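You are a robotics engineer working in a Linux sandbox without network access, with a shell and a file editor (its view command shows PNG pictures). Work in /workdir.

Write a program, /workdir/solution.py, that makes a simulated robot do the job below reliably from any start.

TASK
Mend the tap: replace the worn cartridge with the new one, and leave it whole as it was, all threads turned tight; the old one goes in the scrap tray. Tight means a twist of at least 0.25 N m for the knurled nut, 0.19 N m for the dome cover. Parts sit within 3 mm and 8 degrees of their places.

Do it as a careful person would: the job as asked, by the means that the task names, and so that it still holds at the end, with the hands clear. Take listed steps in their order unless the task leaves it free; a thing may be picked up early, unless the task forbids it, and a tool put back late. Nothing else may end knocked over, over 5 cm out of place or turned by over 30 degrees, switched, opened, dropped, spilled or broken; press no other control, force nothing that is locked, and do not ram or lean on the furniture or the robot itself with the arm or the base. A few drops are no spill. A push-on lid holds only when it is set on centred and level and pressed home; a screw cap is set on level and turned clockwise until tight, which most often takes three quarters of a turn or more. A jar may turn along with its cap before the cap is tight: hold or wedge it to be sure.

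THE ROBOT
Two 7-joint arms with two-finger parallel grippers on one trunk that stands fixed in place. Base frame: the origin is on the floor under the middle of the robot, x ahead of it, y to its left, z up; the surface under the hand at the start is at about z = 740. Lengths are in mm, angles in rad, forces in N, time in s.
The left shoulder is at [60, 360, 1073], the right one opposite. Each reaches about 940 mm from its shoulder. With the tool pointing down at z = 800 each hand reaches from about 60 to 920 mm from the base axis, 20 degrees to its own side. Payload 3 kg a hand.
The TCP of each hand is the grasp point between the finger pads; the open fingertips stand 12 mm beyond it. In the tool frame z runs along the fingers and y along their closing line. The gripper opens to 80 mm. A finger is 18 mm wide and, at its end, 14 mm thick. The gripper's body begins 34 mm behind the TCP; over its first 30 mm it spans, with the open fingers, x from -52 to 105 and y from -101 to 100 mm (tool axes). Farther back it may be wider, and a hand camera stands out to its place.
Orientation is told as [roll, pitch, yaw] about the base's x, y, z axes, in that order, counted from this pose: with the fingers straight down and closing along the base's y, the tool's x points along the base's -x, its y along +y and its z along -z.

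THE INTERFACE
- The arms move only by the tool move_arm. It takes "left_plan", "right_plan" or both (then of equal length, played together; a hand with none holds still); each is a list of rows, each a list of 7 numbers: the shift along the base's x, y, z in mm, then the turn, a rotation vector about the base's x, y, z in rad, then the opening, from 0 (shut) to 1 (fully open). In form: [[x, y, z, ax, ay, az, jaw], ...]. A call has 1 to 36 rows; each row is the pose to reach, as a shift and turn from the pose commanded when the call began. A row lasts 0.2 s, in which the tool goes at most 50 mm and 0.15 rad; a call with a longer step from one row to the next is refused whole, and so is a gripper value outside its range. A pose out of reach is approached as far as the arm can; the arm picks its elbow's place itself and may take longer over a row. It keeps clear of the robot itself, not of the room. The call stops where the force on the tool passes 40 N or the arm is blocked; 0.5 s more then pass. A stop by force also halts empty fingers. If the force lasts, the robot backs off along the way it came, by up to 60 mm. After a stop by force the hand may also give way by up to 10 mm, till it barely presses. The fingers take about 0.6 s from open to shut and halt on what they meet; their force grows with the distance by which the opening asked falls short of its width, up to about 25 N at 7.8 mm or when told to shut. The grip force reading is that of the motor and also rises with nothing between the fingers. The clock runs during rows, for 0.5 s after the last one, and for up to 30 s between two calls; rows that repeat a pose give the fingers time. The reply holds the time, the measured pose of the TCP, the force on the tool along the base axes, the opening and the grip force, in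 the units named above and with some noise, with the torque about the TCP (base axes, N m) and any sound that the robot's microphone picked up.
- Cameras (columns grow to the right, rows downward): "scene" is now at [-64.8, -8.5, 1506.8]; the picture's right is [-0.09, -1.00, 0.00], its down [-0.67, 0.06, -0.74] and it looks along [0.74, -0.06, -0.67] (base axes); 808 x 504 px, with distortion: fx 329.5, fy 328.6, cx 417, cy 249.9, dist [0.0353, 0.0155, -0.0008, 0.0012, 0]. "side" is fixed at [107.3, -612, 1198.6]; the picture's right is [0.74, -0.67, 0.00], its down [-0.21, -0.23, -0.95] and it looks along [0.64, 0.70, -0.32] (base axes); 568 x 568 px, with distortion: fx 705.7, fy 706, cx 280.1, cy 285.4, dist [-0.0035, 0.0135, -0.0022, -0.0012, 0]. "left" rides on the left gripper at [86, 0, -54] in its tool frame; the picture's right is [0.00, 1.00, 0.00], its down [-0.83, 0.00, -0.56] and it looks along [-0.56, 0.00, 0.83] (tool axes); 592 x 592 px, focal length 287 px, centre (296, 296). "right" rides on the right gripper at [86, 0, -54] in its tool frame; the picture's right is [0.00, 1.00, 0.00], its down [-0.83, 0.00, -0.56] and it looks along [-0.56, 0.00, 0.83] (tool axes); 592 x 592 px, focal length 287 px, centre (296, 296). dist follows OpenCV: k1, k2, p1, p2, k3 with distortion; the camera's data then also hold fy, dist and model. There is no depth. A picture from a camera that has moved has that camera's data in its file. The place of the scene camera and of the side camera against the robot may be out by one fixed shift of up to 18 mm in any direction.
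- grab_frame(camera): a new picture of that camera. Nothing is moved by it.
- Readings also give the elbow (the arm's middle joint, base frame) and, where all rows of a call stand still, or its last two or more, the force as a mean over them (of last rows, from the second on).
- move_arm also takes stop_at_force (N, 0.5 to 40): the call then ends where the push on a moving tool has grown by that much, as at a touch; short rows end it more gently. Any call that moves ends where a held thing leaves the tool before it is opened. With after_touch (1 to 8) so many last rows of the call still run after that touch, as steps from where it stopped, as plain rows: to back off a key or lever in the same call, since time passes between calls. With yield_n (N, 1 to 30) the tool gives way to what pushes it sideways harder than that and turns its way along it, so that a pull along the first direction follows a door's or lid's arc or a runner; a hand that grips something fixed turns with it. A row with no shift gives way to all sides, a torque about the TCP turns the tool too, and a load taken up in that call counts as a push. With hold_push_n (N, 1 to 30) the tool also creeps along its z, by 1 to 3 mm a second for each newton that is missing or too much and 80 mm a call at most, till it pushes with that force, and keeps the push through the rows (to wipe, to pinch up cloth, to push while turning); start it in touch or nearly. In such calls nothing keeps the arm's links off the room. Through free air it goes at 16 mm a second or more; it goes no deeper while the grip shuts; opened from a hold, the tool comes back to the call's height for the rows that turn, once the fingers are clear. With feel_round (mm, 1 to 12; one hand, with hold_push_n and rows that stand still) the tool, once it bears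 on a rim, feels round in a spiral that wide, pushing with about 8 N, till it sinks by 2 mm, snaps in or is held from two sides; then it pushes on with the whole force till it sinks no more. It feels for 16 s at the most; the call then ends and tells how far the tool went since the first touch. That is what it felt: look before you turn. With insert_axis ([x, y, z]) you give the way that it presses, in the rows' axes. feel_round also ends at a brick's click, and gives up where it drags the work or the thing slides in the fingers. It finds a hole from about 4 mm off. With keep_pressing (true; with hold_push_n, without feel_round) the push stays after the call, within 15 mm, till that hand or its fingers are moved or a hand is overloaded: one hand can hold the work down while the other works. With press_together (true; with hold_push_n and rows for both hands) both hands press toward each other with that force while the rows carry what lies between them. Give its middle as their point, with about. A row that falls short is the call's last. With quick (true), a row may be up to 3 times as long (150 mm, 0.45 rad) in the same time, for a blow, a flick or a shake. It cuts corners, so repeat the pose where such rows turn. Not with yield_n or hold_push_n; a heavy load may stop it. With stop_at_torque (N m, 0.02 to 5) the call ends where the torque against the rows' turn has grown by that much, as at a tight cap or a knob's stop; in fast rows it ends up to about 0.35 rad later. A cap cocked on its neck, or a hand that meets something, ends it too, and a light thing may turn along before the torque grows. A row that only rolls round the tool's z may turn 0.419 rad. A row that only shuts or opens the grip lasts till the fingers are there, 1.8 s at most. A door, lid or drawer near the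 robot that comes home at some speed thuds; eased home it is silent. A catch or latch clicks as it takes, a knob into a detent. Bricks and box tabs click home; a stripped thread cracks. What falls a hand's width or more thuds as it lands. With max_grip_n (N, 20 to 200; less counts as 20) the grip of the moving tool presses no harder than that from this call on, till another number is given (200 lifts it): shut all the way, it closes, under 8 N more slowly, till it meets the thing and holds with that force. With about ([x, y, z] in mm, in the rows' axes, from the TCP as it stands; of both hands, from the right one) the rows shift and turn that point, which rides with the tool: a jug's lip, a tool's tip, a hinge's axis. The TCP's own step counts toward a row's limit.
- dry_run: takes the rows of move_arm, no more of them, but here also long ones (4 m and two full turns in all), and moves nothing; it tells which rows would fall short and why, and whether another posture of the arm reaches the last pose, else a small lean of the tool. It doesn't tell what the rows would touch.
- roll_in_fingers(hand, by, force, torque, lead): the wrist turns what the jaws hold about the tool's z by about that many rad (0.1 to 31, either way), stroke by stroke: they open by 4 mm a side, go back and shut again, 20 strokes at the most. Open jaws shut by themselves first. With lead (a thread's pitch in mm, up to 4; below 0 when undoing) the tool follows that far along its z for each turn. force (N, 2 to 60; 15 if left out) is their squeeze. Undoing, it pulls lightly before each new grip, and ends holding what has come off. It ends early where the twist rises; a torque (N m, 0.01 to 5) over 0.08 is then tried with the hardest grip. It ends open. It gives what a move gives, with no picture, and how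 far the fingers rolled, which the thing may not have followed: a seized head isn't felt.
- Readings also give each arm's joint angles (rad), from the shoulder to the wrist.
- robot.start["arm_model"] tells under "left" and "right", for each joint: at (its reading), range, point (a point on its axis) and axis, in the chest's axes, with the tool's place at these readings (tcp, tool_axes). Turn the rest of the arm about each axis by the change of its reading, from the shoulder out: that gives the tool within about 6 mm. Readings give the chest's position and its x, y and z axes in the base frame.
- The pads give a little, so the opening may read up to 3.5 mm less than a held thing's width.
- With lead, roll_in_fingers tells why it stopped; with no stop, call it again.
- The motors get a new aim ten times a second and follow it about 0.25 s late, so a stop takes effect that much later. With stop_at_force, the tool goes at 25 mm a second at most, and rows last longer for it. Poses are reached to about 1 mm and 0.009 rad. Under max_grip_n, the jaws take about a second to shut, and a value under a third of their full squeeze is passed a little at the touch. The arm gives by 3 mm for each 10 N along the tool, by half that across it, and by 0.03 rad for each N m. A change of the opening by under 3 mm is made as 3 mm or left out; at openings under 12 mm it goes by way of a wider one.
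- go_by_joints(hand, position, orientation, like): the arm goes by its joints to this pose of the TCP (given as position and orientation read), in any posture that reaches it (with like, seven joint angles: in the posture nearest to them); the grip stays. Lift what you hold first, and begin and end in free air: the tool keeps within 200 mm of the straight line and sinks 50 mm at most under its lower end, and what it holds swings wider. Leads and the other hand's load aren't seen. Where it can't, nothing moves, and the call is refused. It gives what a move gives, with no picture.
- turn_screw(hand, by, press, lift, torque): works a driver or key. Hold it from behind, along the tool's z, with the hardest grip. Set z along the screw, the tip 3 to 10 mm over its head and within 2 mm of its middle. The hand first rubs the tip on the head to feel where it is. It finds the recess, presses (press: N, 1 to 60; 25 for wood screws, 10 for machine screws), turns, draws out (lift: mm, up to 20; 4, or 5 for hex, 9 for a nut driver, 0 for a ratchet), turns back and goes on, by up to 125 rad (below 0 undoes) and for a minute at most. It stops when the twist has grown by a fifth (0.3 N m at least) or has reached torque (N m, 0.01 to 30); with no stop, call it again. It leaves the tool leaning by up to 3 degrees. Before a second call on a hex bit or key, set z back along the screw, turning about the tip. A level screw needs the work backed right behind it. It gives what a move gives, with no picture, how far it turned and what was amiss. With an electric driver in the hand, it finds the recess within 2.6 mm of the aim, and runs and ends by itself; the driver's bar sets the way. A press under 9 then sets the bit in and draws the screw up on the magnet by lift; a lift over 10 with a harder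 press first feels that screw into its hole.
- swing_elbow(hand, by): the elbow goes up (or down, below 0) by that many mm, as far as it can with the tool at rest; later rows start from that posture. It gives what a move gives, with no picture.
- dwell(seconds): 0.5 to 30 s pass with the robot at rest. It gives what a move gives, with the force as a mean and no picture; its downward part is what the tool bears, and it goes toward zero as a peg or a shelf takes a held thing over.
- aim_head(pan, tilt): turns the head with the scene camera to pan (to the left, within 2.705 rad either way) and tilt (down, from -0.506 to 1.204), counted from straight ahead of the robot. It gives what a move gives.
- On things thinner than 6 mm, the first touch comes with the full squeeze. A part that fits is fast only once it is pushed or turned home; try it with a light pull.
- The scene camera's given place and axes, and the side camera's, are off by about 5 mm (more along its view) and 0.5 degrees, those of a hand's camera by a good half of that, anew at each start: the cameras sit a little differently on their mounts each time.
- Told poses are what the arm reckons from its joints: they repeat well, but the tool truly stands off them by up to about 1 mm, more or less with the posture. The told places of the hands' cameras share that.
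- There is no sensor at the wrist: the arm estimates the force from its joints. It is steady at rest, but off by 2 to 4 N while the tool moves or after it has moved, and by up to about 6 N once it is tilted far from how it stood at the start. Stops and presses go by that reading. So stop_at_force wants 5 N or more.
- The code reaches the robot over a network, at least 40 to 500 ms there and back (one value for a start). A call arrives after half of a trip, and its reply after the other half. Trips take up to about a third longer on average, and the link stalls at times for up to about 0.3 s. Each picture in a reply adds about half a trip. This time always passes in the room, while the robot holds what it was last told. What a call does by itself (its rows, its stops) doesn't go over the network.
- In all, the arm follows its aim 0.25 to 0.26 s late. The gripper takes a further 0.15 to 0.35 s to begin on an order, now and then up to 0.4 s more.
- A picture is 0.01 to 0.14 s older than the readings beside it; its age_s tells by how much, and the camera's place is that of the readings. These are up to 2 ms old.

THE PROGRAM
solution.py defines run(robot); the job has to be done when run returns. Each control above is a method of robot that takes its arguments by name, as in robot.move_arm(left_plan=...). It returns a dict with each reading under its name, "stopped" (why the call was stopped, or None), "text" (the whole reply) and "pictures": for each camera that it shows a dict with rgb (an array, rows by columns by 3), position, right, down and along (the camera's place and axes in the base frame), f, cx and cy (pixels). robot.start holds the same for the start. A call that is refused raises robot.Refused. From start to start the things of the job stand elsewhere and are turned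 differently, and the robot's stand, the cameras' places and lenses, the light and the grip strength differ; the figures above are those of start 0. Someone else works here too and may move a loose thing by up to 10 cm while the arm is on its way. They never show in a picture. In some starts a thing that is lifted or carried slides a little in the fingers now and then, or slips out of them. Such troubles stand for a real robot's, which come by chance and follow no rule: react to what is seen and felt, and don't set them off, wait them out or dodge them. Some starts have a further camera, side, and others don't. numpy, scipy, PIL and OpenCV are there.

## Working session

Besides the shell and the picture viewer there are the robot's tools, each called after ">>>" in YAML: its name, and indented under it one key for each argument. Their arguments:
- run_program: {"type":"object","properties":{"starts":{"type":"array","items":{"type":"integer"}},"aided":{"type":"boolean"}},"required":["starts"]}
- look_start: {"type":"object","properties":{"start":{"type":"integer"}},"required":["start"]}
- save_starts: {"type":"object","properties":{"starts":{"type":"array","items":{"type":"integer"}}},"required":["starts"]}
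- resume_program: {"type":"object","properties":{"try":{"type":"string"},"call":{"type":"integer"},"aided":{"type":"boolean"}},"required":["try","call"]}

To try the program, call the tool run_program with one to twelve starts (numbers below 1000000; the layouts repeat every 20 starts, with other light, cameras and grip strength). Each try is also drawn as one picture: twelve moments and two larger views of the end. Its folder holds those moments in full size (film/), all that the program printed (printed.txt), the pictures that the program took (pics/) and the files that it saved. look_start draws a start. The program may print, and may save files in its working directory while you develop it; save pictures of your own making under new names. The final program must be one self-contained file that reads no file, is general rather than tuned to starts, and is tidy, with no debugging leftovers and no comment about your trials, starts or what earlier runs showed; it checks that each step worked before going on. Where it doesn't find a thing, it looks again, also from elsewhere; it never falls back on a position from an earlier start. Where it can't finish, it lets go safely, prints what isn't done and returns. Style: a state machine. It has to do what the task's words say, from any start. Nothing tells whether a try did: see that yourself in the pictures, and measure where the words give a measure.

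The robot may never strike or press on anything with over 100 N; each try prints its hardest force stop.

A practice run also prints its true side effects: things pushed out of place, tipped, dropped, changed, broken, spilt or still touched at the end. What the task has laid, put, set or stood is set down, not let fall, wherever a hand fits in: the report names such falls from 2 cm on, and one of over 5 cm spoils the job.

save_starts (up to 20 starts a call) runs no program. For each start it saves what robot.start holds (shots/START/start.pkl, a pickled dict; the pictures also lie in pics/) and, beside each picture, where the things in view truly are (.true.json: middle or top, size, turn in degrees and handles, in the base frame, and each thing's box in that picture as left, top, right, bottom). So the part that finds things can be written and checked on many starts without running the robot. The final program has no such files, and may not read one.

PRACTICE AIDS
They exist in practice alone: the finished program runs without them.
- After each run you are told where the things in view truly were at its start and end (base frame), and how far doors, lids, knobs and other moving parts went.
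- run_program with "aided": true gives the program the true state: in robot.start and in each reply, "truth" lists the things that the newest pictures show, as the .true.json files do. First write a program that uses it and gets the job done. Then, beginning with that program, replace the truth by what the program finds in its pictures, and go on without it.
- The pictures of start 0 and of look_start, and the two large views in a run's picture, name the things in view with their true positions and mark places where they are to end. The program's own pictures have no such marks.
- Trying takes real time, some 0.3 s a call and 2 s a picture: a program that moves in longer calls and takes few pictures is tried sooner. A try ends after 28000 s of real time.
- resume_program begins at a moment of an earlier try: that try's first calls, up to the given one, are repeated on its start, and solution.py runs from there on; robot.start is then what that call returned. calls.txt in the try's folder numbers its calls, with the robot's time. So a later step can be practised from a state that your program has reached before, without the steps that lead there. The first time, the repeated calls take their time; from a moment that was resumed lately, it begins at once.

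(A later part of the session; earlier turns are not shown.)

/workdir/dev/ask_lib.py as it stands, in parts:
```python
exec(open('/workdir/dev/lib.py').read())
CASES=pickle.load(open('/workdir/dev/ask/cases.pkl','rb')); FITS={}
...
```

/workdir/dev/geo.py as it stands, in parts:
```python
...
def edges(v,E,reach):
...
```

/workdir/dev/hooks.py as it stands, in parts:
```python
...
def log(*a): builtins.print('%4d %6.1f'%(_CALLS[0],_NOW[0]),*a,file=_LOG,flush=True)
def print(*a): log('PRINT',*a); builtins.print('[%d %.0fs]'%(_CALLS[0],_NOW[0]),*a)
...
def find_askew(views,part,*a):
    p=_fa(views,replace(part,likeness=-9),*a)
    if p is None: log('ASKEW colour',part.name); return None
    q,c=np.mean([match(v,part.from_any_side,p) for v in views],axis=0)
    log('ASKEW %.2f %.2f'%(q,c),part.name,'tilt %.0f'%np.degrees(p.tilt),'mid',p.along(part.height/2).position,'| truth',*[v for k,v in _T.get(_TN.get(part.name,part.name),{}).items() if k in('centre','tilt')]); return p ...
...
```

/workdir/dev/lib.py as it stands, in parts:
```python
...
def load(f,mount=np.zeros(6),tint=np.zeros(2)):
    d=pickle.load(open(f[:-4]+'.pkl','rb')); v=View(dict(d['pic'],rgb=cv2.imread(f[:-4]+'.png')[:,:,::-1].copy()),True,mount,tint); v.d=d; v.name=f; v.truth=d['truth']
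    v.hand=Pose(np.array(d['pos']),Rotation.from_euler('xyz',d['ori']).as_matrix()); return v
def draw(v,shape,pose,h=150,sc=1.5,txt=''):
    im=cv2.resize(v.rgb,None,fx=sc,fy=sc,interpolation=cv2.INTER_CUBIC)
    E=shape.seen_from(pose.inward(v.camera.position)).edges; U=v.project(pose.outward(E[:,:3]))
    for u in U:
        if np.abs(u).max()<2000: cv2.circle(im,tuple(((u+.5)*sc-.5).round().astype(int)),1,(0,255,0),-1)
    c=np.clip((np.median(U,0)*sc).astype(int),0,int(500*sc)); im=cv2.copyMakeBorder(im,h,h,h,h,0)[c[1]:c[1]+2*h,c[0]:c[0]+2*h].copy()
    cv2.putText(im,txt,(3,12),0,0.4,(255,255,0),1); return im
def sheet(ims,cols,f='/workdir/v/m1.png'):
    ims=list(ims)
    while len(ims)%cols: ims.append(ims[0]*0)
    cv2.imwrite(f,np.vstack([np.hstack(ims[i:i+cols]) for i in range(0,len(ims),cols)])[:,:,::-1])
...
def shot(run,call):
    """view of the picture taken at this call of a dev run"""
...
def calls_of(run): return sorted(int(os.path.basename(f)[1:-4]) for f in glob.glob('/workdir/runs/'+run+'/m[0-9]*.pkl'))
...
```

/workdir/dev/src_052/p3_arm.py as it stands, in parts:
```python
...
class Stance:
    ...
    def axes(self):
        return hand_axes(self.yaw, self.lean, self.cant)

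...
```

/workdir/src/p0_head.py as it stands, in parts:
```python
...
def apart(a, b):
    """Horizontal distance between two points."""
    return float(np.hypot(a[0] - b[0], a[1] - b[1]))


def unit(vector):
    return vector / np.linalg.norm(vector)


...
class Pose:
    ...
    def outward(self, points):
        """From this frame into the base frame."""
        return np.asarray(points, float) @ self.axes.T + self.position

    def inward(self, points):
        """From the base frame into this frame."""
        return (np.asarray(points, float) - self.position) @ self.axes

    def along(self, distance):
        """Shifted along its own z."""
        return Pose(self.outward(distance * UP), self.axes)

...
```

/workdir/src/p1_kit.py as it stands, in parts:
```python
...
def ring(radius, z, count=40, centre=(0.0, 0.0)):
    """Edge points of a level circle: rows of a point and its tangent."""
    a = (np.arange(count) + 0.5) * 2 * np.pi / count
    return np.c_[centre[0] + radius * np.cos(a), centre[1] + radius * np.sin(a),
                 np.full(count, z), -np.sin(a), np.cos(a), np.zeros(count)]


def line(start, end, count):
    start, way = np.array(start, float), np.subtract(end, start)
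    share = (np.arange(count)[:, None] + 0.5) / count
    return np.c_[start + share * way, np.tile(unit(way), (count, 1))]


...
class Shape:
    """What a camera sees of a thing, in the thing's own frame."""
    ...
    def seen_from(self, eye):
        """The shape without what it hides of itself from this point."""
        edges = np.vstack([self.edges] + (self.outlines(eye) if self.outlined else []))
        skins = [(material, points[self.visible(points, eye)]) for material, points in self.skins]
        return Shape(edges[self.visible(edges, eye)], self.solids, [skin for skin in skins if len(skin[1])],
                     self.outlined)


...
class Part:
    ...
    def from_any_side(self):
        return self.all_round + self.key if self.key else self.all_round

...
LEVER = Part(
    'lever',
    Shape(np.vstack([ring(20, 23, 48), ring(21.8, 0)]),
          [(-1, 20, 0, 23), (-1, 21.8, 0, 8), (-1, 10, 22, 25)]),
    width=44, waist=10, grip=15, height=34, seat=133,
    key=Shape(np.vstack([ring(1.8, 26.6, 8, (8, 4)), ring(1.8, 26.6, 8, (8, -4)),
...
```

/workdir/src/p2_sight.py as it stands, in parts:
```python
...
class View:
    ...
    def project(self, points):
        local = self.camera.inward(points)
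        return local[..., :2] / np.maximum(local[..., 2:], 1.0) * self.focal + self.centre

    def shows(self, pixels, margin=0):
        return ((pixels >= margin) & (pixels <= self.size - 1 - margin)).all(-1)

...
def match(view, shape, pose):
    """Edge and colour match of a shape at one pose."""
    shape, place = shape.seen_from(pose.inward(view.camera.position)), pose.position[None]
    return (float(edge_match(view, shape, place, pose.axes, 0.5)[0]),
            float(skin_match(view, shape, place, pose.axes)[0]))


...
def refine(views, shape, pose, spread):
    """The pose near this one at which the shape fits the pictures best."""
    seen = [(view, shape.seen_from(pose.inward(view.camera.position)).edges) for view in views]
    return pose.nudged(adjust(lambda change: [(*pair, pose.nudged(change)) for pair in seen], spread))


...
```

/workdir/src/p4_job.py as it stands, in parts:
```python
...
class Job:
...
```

```bash
cd /workdir; grep -v "picture\|  move\|   dry" runs/054_start110/log.txt | cut -c1-190 | awk 'NR<=42 || ($1>=795)'
```

```text
   0    0.0 STATE CHOOSE lever left
   0    0.0 STATE CHECK_PLACE lever left
   6  129.8 ASKEW 0.30 1.00 lever tilt 50 mid [629.5 243.3 899.7] | truth [727.0, 156.0, 769.0] 89
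  12  148.8 ASKEW 0.35 1.00 lever tilt 56 mid [634.1 223.8 829.9] | truth [727.0, 156.0, 769.0] 89
  15  156.5 LEADS [(22, 575, 321), (21, 729, 113), (19, 608, 311), (18, 528, 72)] | truth [727.0, 156.0, 769.0]
  21  174.4 ASKEW 0.35 1.00 lever tilt 80 mid [573.5 334.4 801.2] | truth [727.0, 156.0, 769.0] 89
  30  186.8 ASKEW 0.52 1.00 lever tilt 102 mid [726.7 118.1 765. ] | truth [727.0, 156.0, 769.0] 89
  33  195.4 LEADS [(19, 564, 294), (19, 736, 72), (18, 737, 116), (18, 431, 264)] | truth [727.0, 156.0, 769.0]
  39  213.1 ASKEW 0.28 1.00 lever tilt 39 mid [597.8 318.8 817.9] | truth [727.0, 156.0, 769.0] 89
  45  229.2 ASKEW colour lever
  48  239.8 LEADS [(30, 572, 333), (23, 559, 192), (23, 606, 325), (16, 500, 231)] | truth [727.0, 156.0, 769.0]
  54  256.5 ASKEW 0.43 1.00 lever tilt 71 mid [661.9 356.1 771. ] | truth [727.0, 156.0, 769.0] 89
  60  270.4 ASKEW 0.26 1.00 lever tilt 70 mid [570.6 302.5 835.7] | truth [727.0, 156.0, 769.0] 89
  63  278.9 LEADS [(24, 653, -3), (23, 540, 252), (20, 743, 120), (17, 653, -43)] | truth [727.0, 156.0, 769.0]
  69  295.0 ASKEW 0.26 1.00 lever tilt 13 mid [634.   -1.6 772.3] | truth [727.0, 156.0, 769.0] 89
  75  305.9 ASKEW 0.26 1.00 lever tilt 165 mid [566.6 122.8 777. ] | truth [727.0, 156.0, 769.0] 89
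  78  313.8 LEADS [(17, 572, 365), (12, 668, 356), (12, 712, 346), (11, 618, 320)] | truth [727.0, 156.0, 769.0]
  84  328.6 ASKEW 0.36 1.00 lever tilt 100 mid [589.4 226.  803.4] | truth [727.0, 156.0, 769.0] 89
  91  347.6 ASKEW 0.47 1.00 lever tilt 104 mid [588.1  -2.4 782.4] | truth [727.0, 156.0, 769.0] 89
  94  354.9 LEADS [(20, 518, 122), (19, 626, 3), (18, 581, -7), (16, 599, -44)] | truth [727.0, 156.0, 769.0]
 103  367.7 ASKEW 0.28 1.00 lever tilt 105 mid [661.6 164.7 795.4] | truth [727.0, 156.0, 769.0] 89
 109  380.9 ASKEW 0.37 1.00 lever tilt 80 mid [528.2 121.1 788.8] | truth [727.0, 156.0, 769.0] 89
 112  388.7 LEADS [(18, 570, 329), (17, 567, 366), (16, 614, 329), (13, 599, 366)] | truth [727.0, 156.0, 769.0]
 119  407.7 ASKEW 0.30 1.00 lever tilt 114 mid [606.6 324.7 795.3] | truth [727.0, 156.0, 769.0] 89
 125  422.8 ASKEW 0.30 1.00 lever tilt 95 mid [589.3 366.6 790.5] | truth [727.0, 156.0, 769.0] 89
 128  431.5 LEADS [(31, 628, -172), (28, 659, -169), (23, 594, -168), (22, 643, -136)] | truth [727.0, 156.0, 769.0]
 134  448.5 ASKEW 0.26 1.00 lever tilt 152 mid [592.8 -50.1 758.6] | truth [727.0, 156.0, 769.0] 89
 140  464.5 ASKEW 0.30 1.00 lever tilt 106 mid [615.8  36.6 796.5] | truth [727.0, 156.0, 769.0] 89
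 143  476.3 LEADS [(23, 475, 664), (21, 514, 665), (17, 691, 656), (16, 650, 666)] | truth [727.0, 156.0, 769.0]
 150  498.2 ASKEW 0.33 1.00 lever tilt 95 mid [ 624.8 -178.8  779.2] | truth [727.0, 156.0, 769.0] 89
 157  519.2 ASKEW 0.30 1.00 lever tilt 84 mid [624.2 323.4 821.7] | truth [727.0, 156.0, 769.0] 89
 157  519.2 PRINT CHECK_PLACE: the lever is not to be found
 157  519.2 STATE RECOVER lever left
 157  519.2 STATE CHOOSE lever left
 157  519.2 STATE CHECK_PLACE lever left
 163  535.3 ASKEW 0.33 1.00 lever tilt 93 mid [641.4 249.  900.3] | truth [727.0, 156.0, 769.0] 89
 169  556.8 ASKEW 0.35 1.00 lever tilt 75 mid [635.6 219.9 809.1] | truth [727.0, 156.0, 769.0] 89
 172  565.8 LEADS [(26, 729, 113), (17, 638, 311), (17, 662, 175), (17, 607, 311)] | truth [727.0, 156.0, 769.0]
 181  579.0 ASKEW 0.48 1.00 lever tilt 102 mid [727.  118.  764.1] | truth [727.0, 156.0, 769.0] 89
 187  597.4 ASKEW 0.32 1.00 lever tilt 94 mid [617.9 323.5 834.9] | truth [727.0, 156.0, 769.0] 89
 190  605.9 LEADS [(25, 739, 113), (17, 569, 275), (17, 735, 71), (16, 587, 314)] | truth [727.0, 156.0, 769.0]
 196  619.5 ASKEW 0.24 1.00 lever tilt 173 mid [587.8 292.9 788.8] | truth [727.0, 156.0, 769.0] 89
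 800 2282.0 ASKEW 0.30 1.00 lever tilt 19 mid [649.6 260.5 901.5] | truth [727.0, 156.0, 769.0] 89
 806 2303.8 ASKEW 0.37 1.00 lever tilt 23 mid [631.3 220.1 815.5] | truth [727.0, 156.0, 769.0] 89
 809 2312.8 LEADS [(18, 737, 107), (18, 638, 310), (16, 737, 65), (15, 517, 274)] | truth [727.0, 156.0, 769.0]
 818 2325.9 ASKEW 0.54 1.00 lever tilt 105 mid [727.6 118.2 762.2] | truth [727.0, 156.0, 769.0] 89
 818 2325.9 LOCATE lever [743.6 114.6 766.5] yaw 74.6 tilt 104.6 ERR [-20.3 -28.   27.5] -85.4 truetilt 89
 818 2325.9 STATE PICK_UP lever left
 821 2337.4 SPOT [520.9 464.9 752.2]
 822 2337.4 STANCE (array([728.5, 116.8, 772. ]), np.float64(-0.17), np.float64(-0.26), np.float64(0.38))
 828 2348.7 PRINT PICK_UP: the lever is no longer where it was
 828 2348.7 STATE RECOVER lever left
 829 2351.1 STATE CHOOSE lever left
 829 2351.1 STATE CHECK_PLACE lever left
 838 2357.8 ASKEW 0.56 1.00 lever tilt 100 mid [724.3 116.2 769.4] | truth [727.0, 156.0, 769.0] 89
 838 2357.8 LOCATE lever [740.4 111.8 772.5] yaw 72.2 tilt 100.4 ERR [-23.5 -30.8  33.5] -87.8 truetilt 89
 838 2357.8 STATE PICK_UP lever left
 841 2368.6 SPOT [520.9 464.9 752.2]
 841 2368.6 STANCE None
 841 2368.6 STATE DRAG lever left
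 841 2368.6 STANCE None
 841 2368.6 PRINT DRAG: there is no room for the hand at the lever
 841 2368.6 STATE RECOVER lever left
 841 2368.6 STATE CHOOSE lever left
 841 2368.6 STATE CHECK_PLACE lever left
 851 2377.4 ASKEW 0.54 1.00 lever tilt 88 mid [720.1 117.2 773.5] | truth [727.0, 156.0, 769.0] 89
 851 2377.4 LOCATE lever [736.7 113.6 772.9] yaw 77.8 tilt 88.1 ERR [-27.2 -29.   33.9] -82.2 truetilt 89
 851 2377.4 STATE PICK_UP lever left
 854 2389.5 SPOT [520.9 464.9 752.2]
 855 2389.5 STANCE (array([721.5, 115.8, 783.5]), np.float64(-0.25), np.float64(-0.1), np.float64(0.39))
 865 2407.0 HELD lever False [ -2.7   0.4 -20. ] tilt 84.3 | [737.1 120.4 776.5] yaw 76.3 tilt 90.3 ERR [-28.5 -36.1  37.5] -92.7 truetilt 90
 865 2407.0 STATE PUT_DOWN lever left
 866 2407.0 STANCE (array([534.5, 467.3, 788.3]), np.float64(0.2), np.float64(0.85), 0.0)
 867 2412.0 PRINT PUT_DOWN: a part has slipped out of the left hand
 867 2412.0 STATE RECOVER lever left
 869 2415.6 STATE CHOOSE lever left
 869 2415.6 STATE CHECK_PLACE lever left
 878 2422.4 ASKEW 0.58 1.00 lever tilt 104 mid [729.8 130.  764. ] | truth [728.0, 167.0, 769.0] 90
 878 2422.4 LOCATE lever [746.  127.  768.2] yaw 83.5 tilt 104.0 ERR [-20.8 -33.8  29.2] -87.5 truetilt 90
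 878 2422.4 STATE PICK_UP lever left
 881 2434.2 SPOT [520.9 464.9 752.2]
 881 2434.2 STANCE None
 881 2434.2 STATE DRAG lever left
 881 2434.2 STANCE None
 881 2434.2 PRINT DRAG: there is no room for the hand at the lever
 881 2434.2 STATE RECOVER lever left
 881 2434.2 STATE CHOOSE lever left
 881 2434.2 STATE CHECK_PLACE lever left
 890 2442.2 ASKEW 0.61 1.00 lever tilt 105 mid [729.7 128.9 765.2] | truth [728.0, 167.0, 769.0] 90
 890 2442.2 LOCATE lever [746.  127.  769.7] yaw 81.6 tilt 105.3 ERR [-20.8 -33.8  30.7] -89.4 truetilt 90
 890 2442.2 STATE PICK_UP lever left
 893 2454.0 SPOT [520.9 464.9 752.2]
 893 2454.0 STANCE None
 893 2454.0 STATE DRAG lever left
 893 2454.0 STANCE None
 893 2454.0 PRINT DRAG: there is no room for the hand at the lever
 893 2454.0 STATE RECOVER lever left
 893 2454.0 STATE CHOOSE lever left
 893 2454.0 STATE CHECK_PLACE lever left
 903 2463.2 ASKEW 0.54 1.00 lever tilt 105 mid [727.3 124.9 773. ] | truth [728.0, 167.0, 769.0] 90
 903 2463.2 LOCATE lever [743.6 122.5 777.4] yaw 76.5 tilt 105.0 ERR [-23.3 -38.3  38.4] -94.5 truetilt 90
 903 2463.2 STATE PICK_UP lever left
 906 2475.6 SPOT [520.9 464.9 752.2]
 906 2475.6 STANCE None
 906 2475.6 STATE DRAG lever left
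 906 2475.6 STANCE None
 906 2475.6 PRINT DRAG: there is no room for the hand at the lever
 906 2475.6 STATE RECOVER lever left
 906 2475.6 STATE CHOOSE lever left
 906 2475.6 STATE CHECK_PLACE lever left
 916 2485.5 ASKEW 0.58 1.00 lever tilt 106 mid [730.3 129.3 764.3] | truth [728.0, 167.0, 769.0] 90
 916 2485.5 LOCATE lever [746.5 126.5 768.9] yaw 81.8 tilt 105.5 ERR [-20.4 -34.3  29.9] -89.2 truetilt 90
 916 2485.5 STATE PICK_UP lever left
 919 2497.7 SPOT [520.9 464.9 752.2]
 919 2497.7 STANCE None
 919 2497.7 STATE DRAG lever left
 919 2497.7 STANCE None
 919 2497.7 PRINT DRAG: there is no room for the hand at the lever
 919 2497.7 STATE RECOVER lever left
 919 2497.7 STATE CHOOSE lever left
 919 2497.7 STATE CHECK_PLACE lever left
 928 2505.7 ASKEW 0.50 1.00 lever tilt 83 mid [735.  124.  778.2] | truth [728.0, 167.0, 769.0] 90
 931 2515.0 LEADS [(23, 735, 126), (21, 659, 0), (16, 739, 167), (12, 659, -49)] | truth [728.0, 167.0, 769.0]
 940 2525.4 ASKEW 0.58 1.00 lever tilt 103 mid [729.1 129.1 764.9] | truth [728.0, 167.0, 769.0] 90
 940 2525.4 LOCATE lever [745.3 126.  768.8] yaw 81.3 tilt 103.0 ERR [-21.5 -34.8  29.8] -89.7 truetilt 90
 940 2525.4 STATE PICK_UP lever left
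 943 2537.1 SPOT [520.9 464.9 752.2]
 943 2537.1 STANCE None
 943 2537.1 STATE DRAG lever left
 943 2537.1 STANCE None
 943 2537.1 PRINT DRAG: there is no room for the hand at the lever
 943 2537.1 STATE GIVE_UP lever left
 943 2537.1 STATE WITHDRAW lever left
 944 2539.8 PRINT Not done: the new cartridge is not fast in its place; the knurled nut is not fast in its place; the dome cover is not fast in its place; the lever is not fast in its place;
 944 2539.8 END cpu 1110
```

View /workdir/runs/054_start110/film.png

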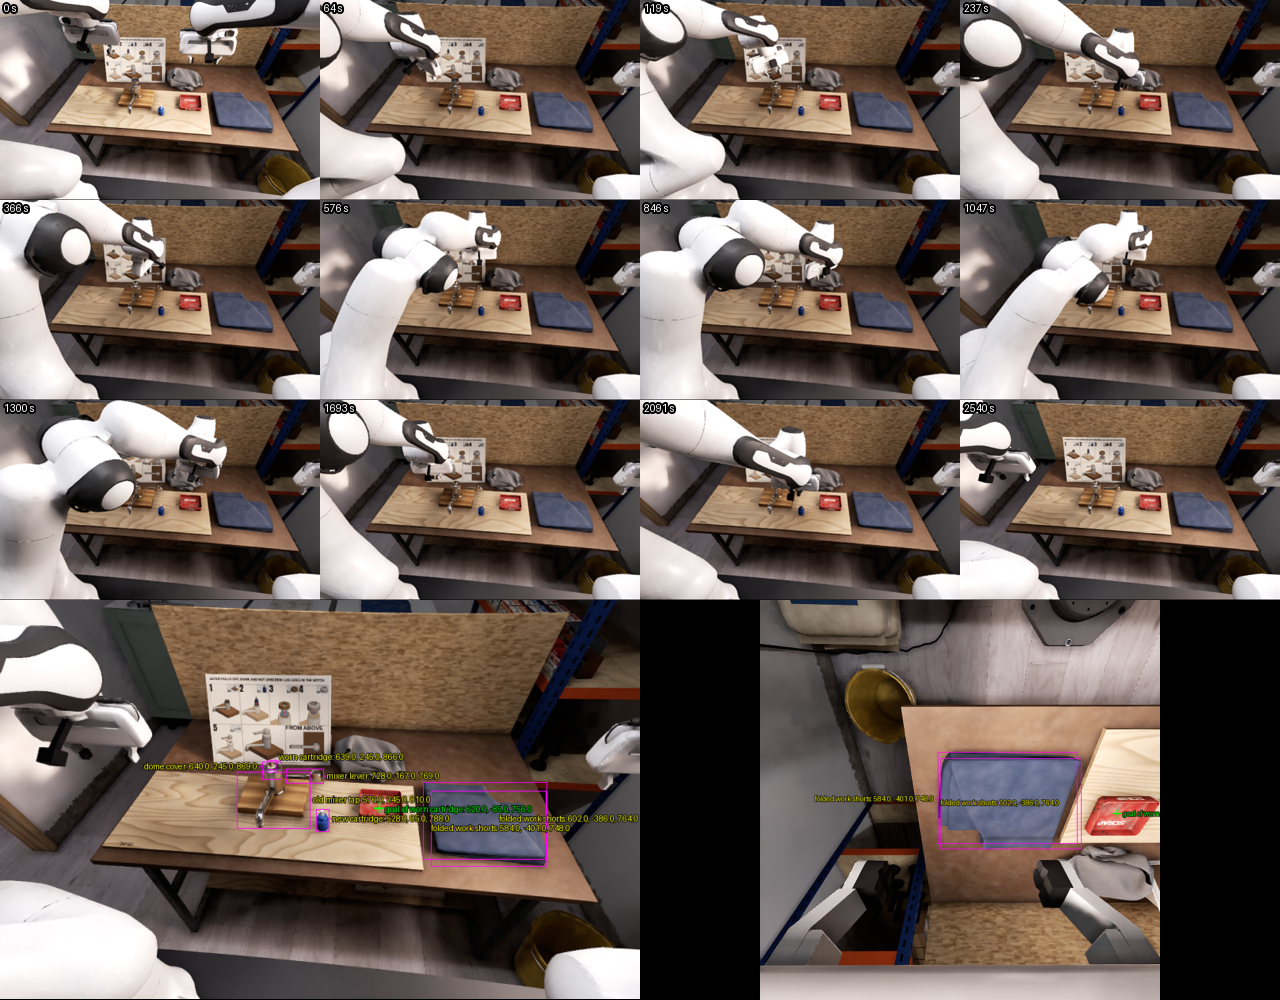

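```bash
cd /workdir; cat > /tmp/a.py <<'E'
exec(open('/workdir/dev/lib.py').read())
run='054_start110'; cs=calls_of(run); ims=[]
for last in (30,890):
    k=cs.index(last); vs=[shot(run,n) for n in cs[k-2:k+1]]; print([np.round(v.camera.position) for v in vs])
    j=Job.__new__(Job); j.tap=vs[0].tap; j.board=j.tap.position[2]; j.tray=None; j.loose={}
    t=[t for t in vs[0].truth if 'lever' in t['name']][0]; print(t)
    p=find_askew([vs[0],vs[2]],replace(LEVER,likeness=-9),np.array([727,118+(last>100)*11,771.]),18,partial(j.is_possible,LEVER))
    print(p.along(LEVER.middle).position,np.degrees(p.tilt),p.axes.T,[round(match(v,LEVER.from_any_side,p)[0],2) for v in vs])
    for v in (vs[0],vs[2]):
        ims+=[draw(v,LEVER.from_any_side,p,h=220,sc=3.2)]
        im=cv2.resize(v.rgb,None,fx=3.2,fy=3.2,interpolation=cv2.INTER_CUBIC); E=LEVER.from_any_side.seen_from(p.inward(v.camera.position)).edges; U=v.project(p.outward(E[:,:3])); c=np.clip((np.median(U,0)*3.2).astype(int),0,1600)
        ims+=[cv2.copyMakeBorder(im,220,220,220,220,0)[c[1]:c[1]+440,c[0]:c[0]+440].copy()]
sheet(ims,4)
E
python /tmp/a.py
```

```text
[array([ 667.,  103., 1001.]), array([ 668.,   97., 1001.]), array([ 668.,    8., 1001.])]
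{'name': 'mixer lever', 'centre': [727.0, 156.0, 769.0], 'size': [44.0, 123.0, 34.0], 'yaw': -110.0, 'tilt': 89, 'foot_top_z': [739.0, 799.0]}
[730.6  117.1  766.34] 101.60838988518378 [[ 0.02  0.75  0.66]
 [ 0.28  0.63 -0.73]
 [-0.96  0.19 -0.2 ]] [0.5, 0.36, 0.59]
[array([ 672.,  113., 1001.]), array([ 671.,  125., 1002.]), array([ 671.,   35., 1001.])]
{'name': 'mixer lever', 'centre': [728.0, 167.0, 769.0], 'size': [44.0, 123.0, 34.0], 'yaw': -99.0, 'tilt': 90, 'foot_top_z': [739.0, 798.0]}
[727.06 129.43 765.48] 157.65718726013776 [[-0.23  0.97  0.11]
 [ 0.91  0.18  0.36]
 [ 0.33  0.19 -0.92]] [0.35, 0.32, 0.41]
```

View /workdir/v/m1.png

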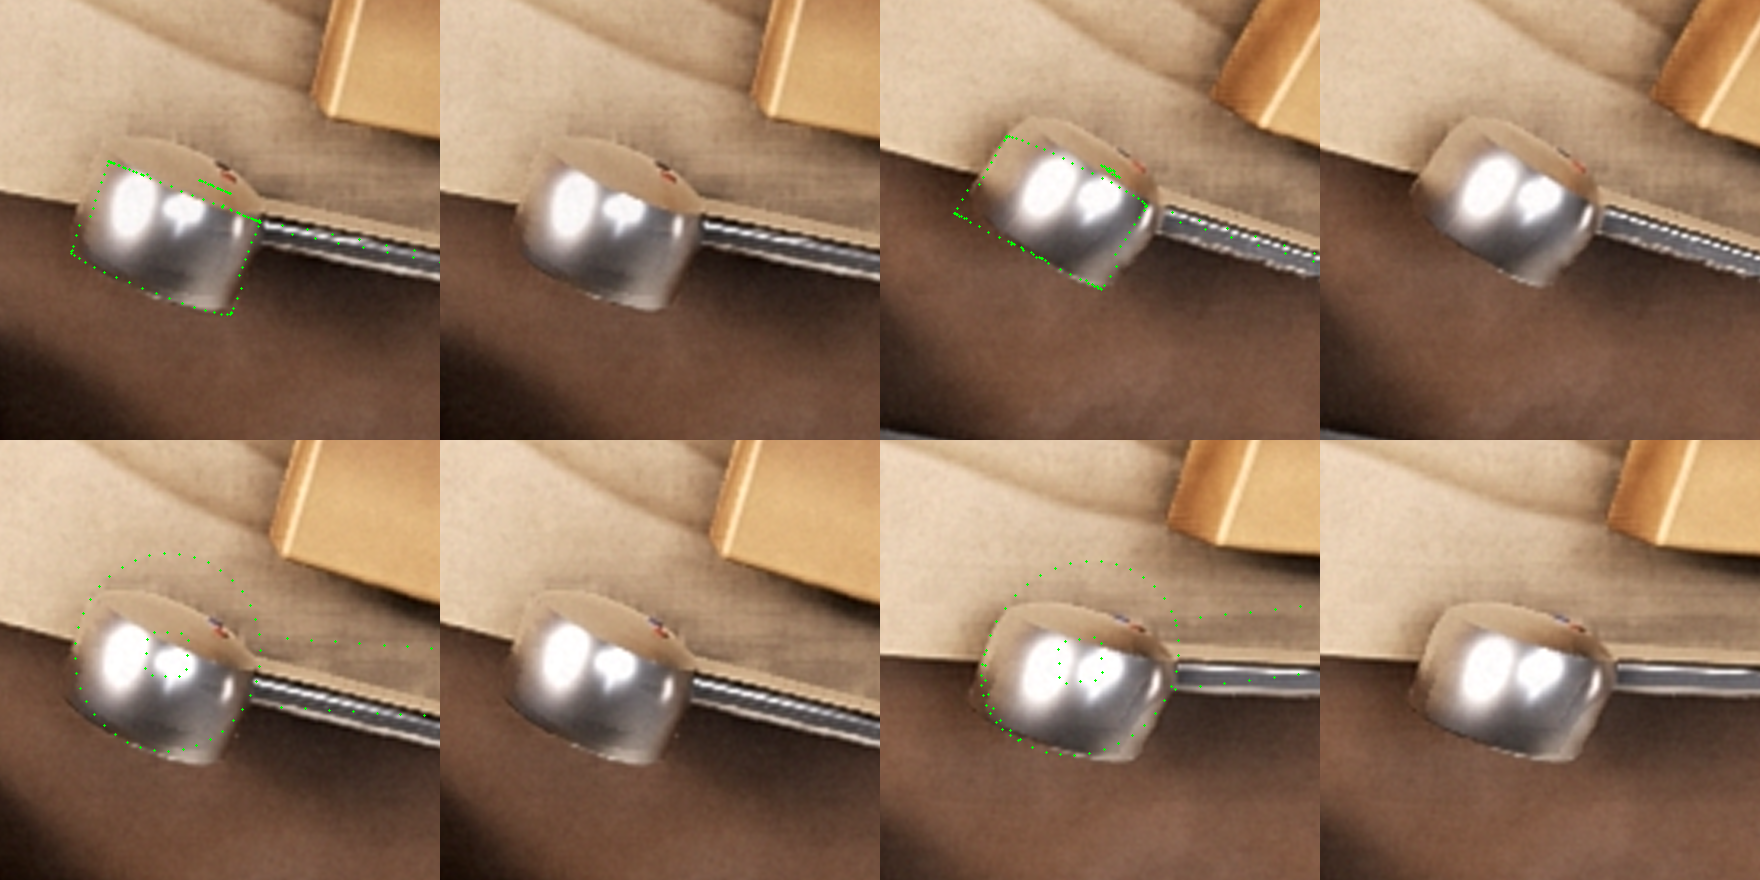

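```bash
cd /workdir; grep -l "lever tilt 8[0-9]\|lever tilt 9[0-9]\|lever tilt 1[67]" runs/04*/log.txt | tr '\n' ' '; echo; grep -h "HELD lever" runs/041_start19/log.txt runs/049_start13/log.txt runs/049_start5/log.txt runs/054_start110/log.txt | cut -c1-170; cat > /tmp/a.py <<'E'
exec(open('/workdir/dev/lib.py').read())
ims=[]
import re as _re
for run in ('049_start13','049_start5','054_start110'):
    ns=[int(l.split()[0]) for l in open('/workdir/runs/%s/log.txt'%run) if 'HELD lever' in l]
    for n in (ns[:1]+ns[-1:] if len(ns)>1 else ns):
        v=shot(run,n); ims.append(cv2.resize(v.rgb[160:530,100:500],None,fx=1.5,fy=1.5,interpolation=cv2.INTER_CUBIC))
sheet(ims,3)
E
python /tmp/a.py
```

```text
runs/041_start19/log.txt runs/041_start3/log.txt runs/049_start5/log.txt 
  74  122.1 HELD lever False [ 0.6 -0.3 -0.1] tilt 19.7 | [688.9  93.5 908.7] yaw -179.8 tilt 0.3 ERR [-1.4 -1.5  0.7] 0.2 truetilt 0
  68  112.7 HELD lever False [-1.6  0.  -1.6] tilt 19.5 | [641.3  45.  904.8] yaw 179.7 tilt 0.4 ERR [ 0.   1.  -1.2] -0.3 truetilt 0
  74  121.9 HELD lever False [-0.1  0.6 -1.7] tilt 19.1 | [503.7 245.1 797.6] yaw -97.4 tilt 0.3 ERR [0.9 0.1 0.6] -0.4 truetilt 0
 598  816.2 HELD lever True [ 0.7  0.6 -0.3] tilt 0.7 | [502.7 247.7 763.5] yaw -97.9 tilt 0.5 ERR [0.9 0.7 0.5] -0.9 truetilt 0
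 605  823.9 HELD lever True [ 0.5 -0.1 -0.3] tilt 0.8 | [642.6  46.7 909.4] yaw 179.7 tilt 0.6 ERR [1.3 0.7 0.4] -0.3 truetilt 0
  85  143.1 HELD lever False [-0.4  0.3 -1.4] tilt 19.2 | [690.2  95.5 907.1] yaw 179.9 tilt 0.8 ERR [-0.1 -0.5  0.1] -0.1 truetilt 0
  91  152.9 HELD lever False [-1.5 -0.5 -0.6] tilt 18.9 | [527.7 276.5 798.1] yaw -85.8 tilt 0.8 ERR [-0.6  0.3  2.1] 0.2 truetilt 1
 600  982.4 HELD lever True [ 0.1 -0.8 -0.7] tilt 0.8 | [528.8 275.8 764.3] yaw -84.6 tilt 0.7 ERR [0.2 0.7 0.3] 0.4 truetilt 0
 865 2407.0 HELD lever False [ -2.7   0.4 -20. ] tilt 84.3 | [737.1 120.4 776.5] yaw 76.3 tilt 90.3 ERR [-28.5 -36.1  37.5] -92.7 truetilt 90
```

View /workdir/v/m1.png

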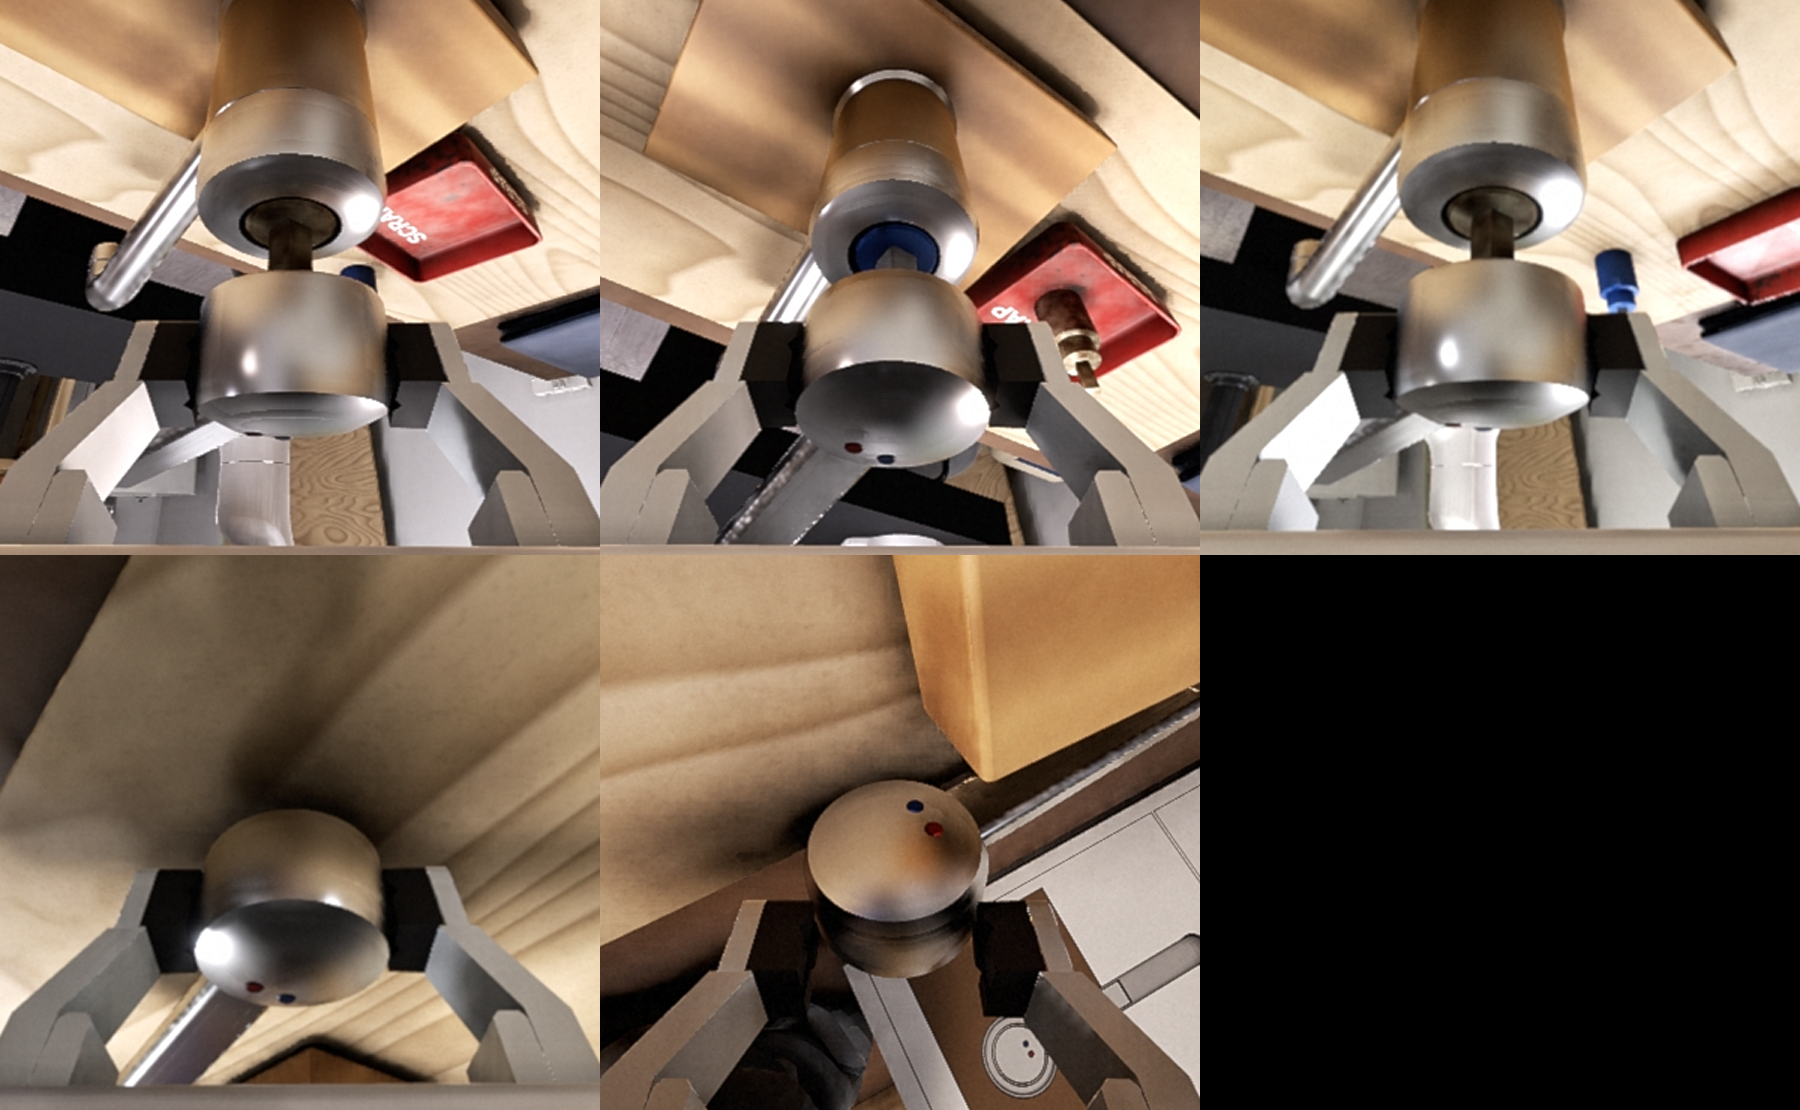

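```bash
cd /workdir; cat > dev/lever_fit.py <<'E'
exec(open('/workdir/dev/lib.py').read())
cv2.setNumThreads(1)
run='054_start110'; vs=[]
for n in calls_of(run):
    if n>820: break
    m=pickle.load(open('/workdir/runs/%s/m%03d.pkl'%(run,n),'rb'))
    if m['cam']!='left' or apart(m['hand'][0],(725,140))>190: continue
    cam=Pose(*m['hand']).outward([-86,0,54])
    if any(np.linalg.norm(cam-v.camera.position)<45 for v in vs): continue
    v=shot(run,n); v.n=n
    if v.shows(v.project(np.array([[725,117,774.],[750,210,750]])),20).all() and v.project(np.array([725,117,774.]))[1]<380: vs.append(v)
print(len(vs),[(v.n,np.round(v.camera.position).tolist()) for v in vs])
z=unit(np.array([-.95,.3,0])); x=unit(np.array([.3,.95,-.3])); x=unit(x-z*(x@z)); p=Pose(np.array([724,117,773.])-12*z,np.c_[x,np.cross(z,x),z])
def bar(zs):
    return [line((25,y,z0),(99,y,z0+11.6),12) for y in (-8.2,8.2) for z0 in zs]
sh=Shape(np.vstack([ring(20,23,48),ring(21.8,0)]+bar((22.8,15.3))),[(-1,21.5,0,8),(-1,20.9,8,16),(-1,20.3,16,23)],outlined=True)
for _ in range(2): p=refine(vs,sh,p,[4,4,4,.15,.15,.15])
print(p.along(12).position,np.degrees(p.tilt),p.axes.T,[round(match(v,sh,p)[0],2) for v in vs]); pickle.dump((p.position,p.axes),open('/tmp/lever110.pkl','wb'))
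def big(v,sh,p,sc=3.6,h=225):
    im=cv2.resize(v.rgb,None,fx=sc,fy=sc,interpolation=cv2.INTER_CUBIC); U=v.project(p.outward(sh.seen_from(p.inward(v.camera.position)).edges[:,:3]))
    for u in U: cv2.circle(im,tuple(((u+.5)*sc-.5).round().astype(int)),1,(0,255,0),-1)
    c=(v.project(p.outward([38,0,18]))*sc).astype(int); return cv2.copyMakeBorder(im,2*h,2*h,2*h,2*h,0)[c[1]+h+50:c[1]+3*h-50,c[0]+h-70:c[0]+3*h+70].copy()
sheet([big(v,sh,p) for v in vs[:9]],3)
E
python dev/lever_fit.py
```

```text
24 [(3, [674.0, 302.0, 1001.0]), (6, [578.0, 238.0, 1001.0]), (15, [529.0, 228.0, 1041.0]), (24, [667.0, 103.0, 1001.0]), (30, [668.0, 8.0, 1001.0]), (33, [490.0, 114.0, 1041.0]), (63, [590.0, 52.0, 1041.0]), (69, [580.0, 9.0, 1001.0]), (75, [556.0, 59.0, 1001.0]), (81, [528.0, 266.0, 1001.0]), (84, [566.0, 157.0, 1001.0]), (97, [596.0, 120.0, 1001.0]), (106, [469.0, 138.0, 1001.0]), (157, [580.0, 337.0, 1001.0]), (190, [495.0, 170.0, 1041.0]), (223, [577.0, 95.0, 1041.0]), (298, [532.0, 18.0, 1001.0]), (314, [475.0, 88.0, 1001.0]), (350, [793.0, 99.0, 1001.0]), (448, [544.0, 118.0, 1002.0]), (491, [645.0, 146.0, 1001.0]), (497, [651.0, 53.0, 1001.0]), (525, [661.0, -41.0, 1001.0]), (669, [517.0, 70.0, 1041.0])]
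[724.97 116.1  774.25] 89.36168944207483 [[ 0.2   0.97 -0.12]
 [-0.04 -0.12 -0.99]
 [-0.98  0.2   0.01]] [0.51, 0.59, 0.59, 0.57, 0.69, 0.53, 0.53, 0.61, 0.58, 0.42, 0.52, 0.65, 0.54, 0.31, 0.61, 0.62, 0.66, 0.63, 0.74, 0.68, 0.56, 0.61, 0.56, 0.52]
```

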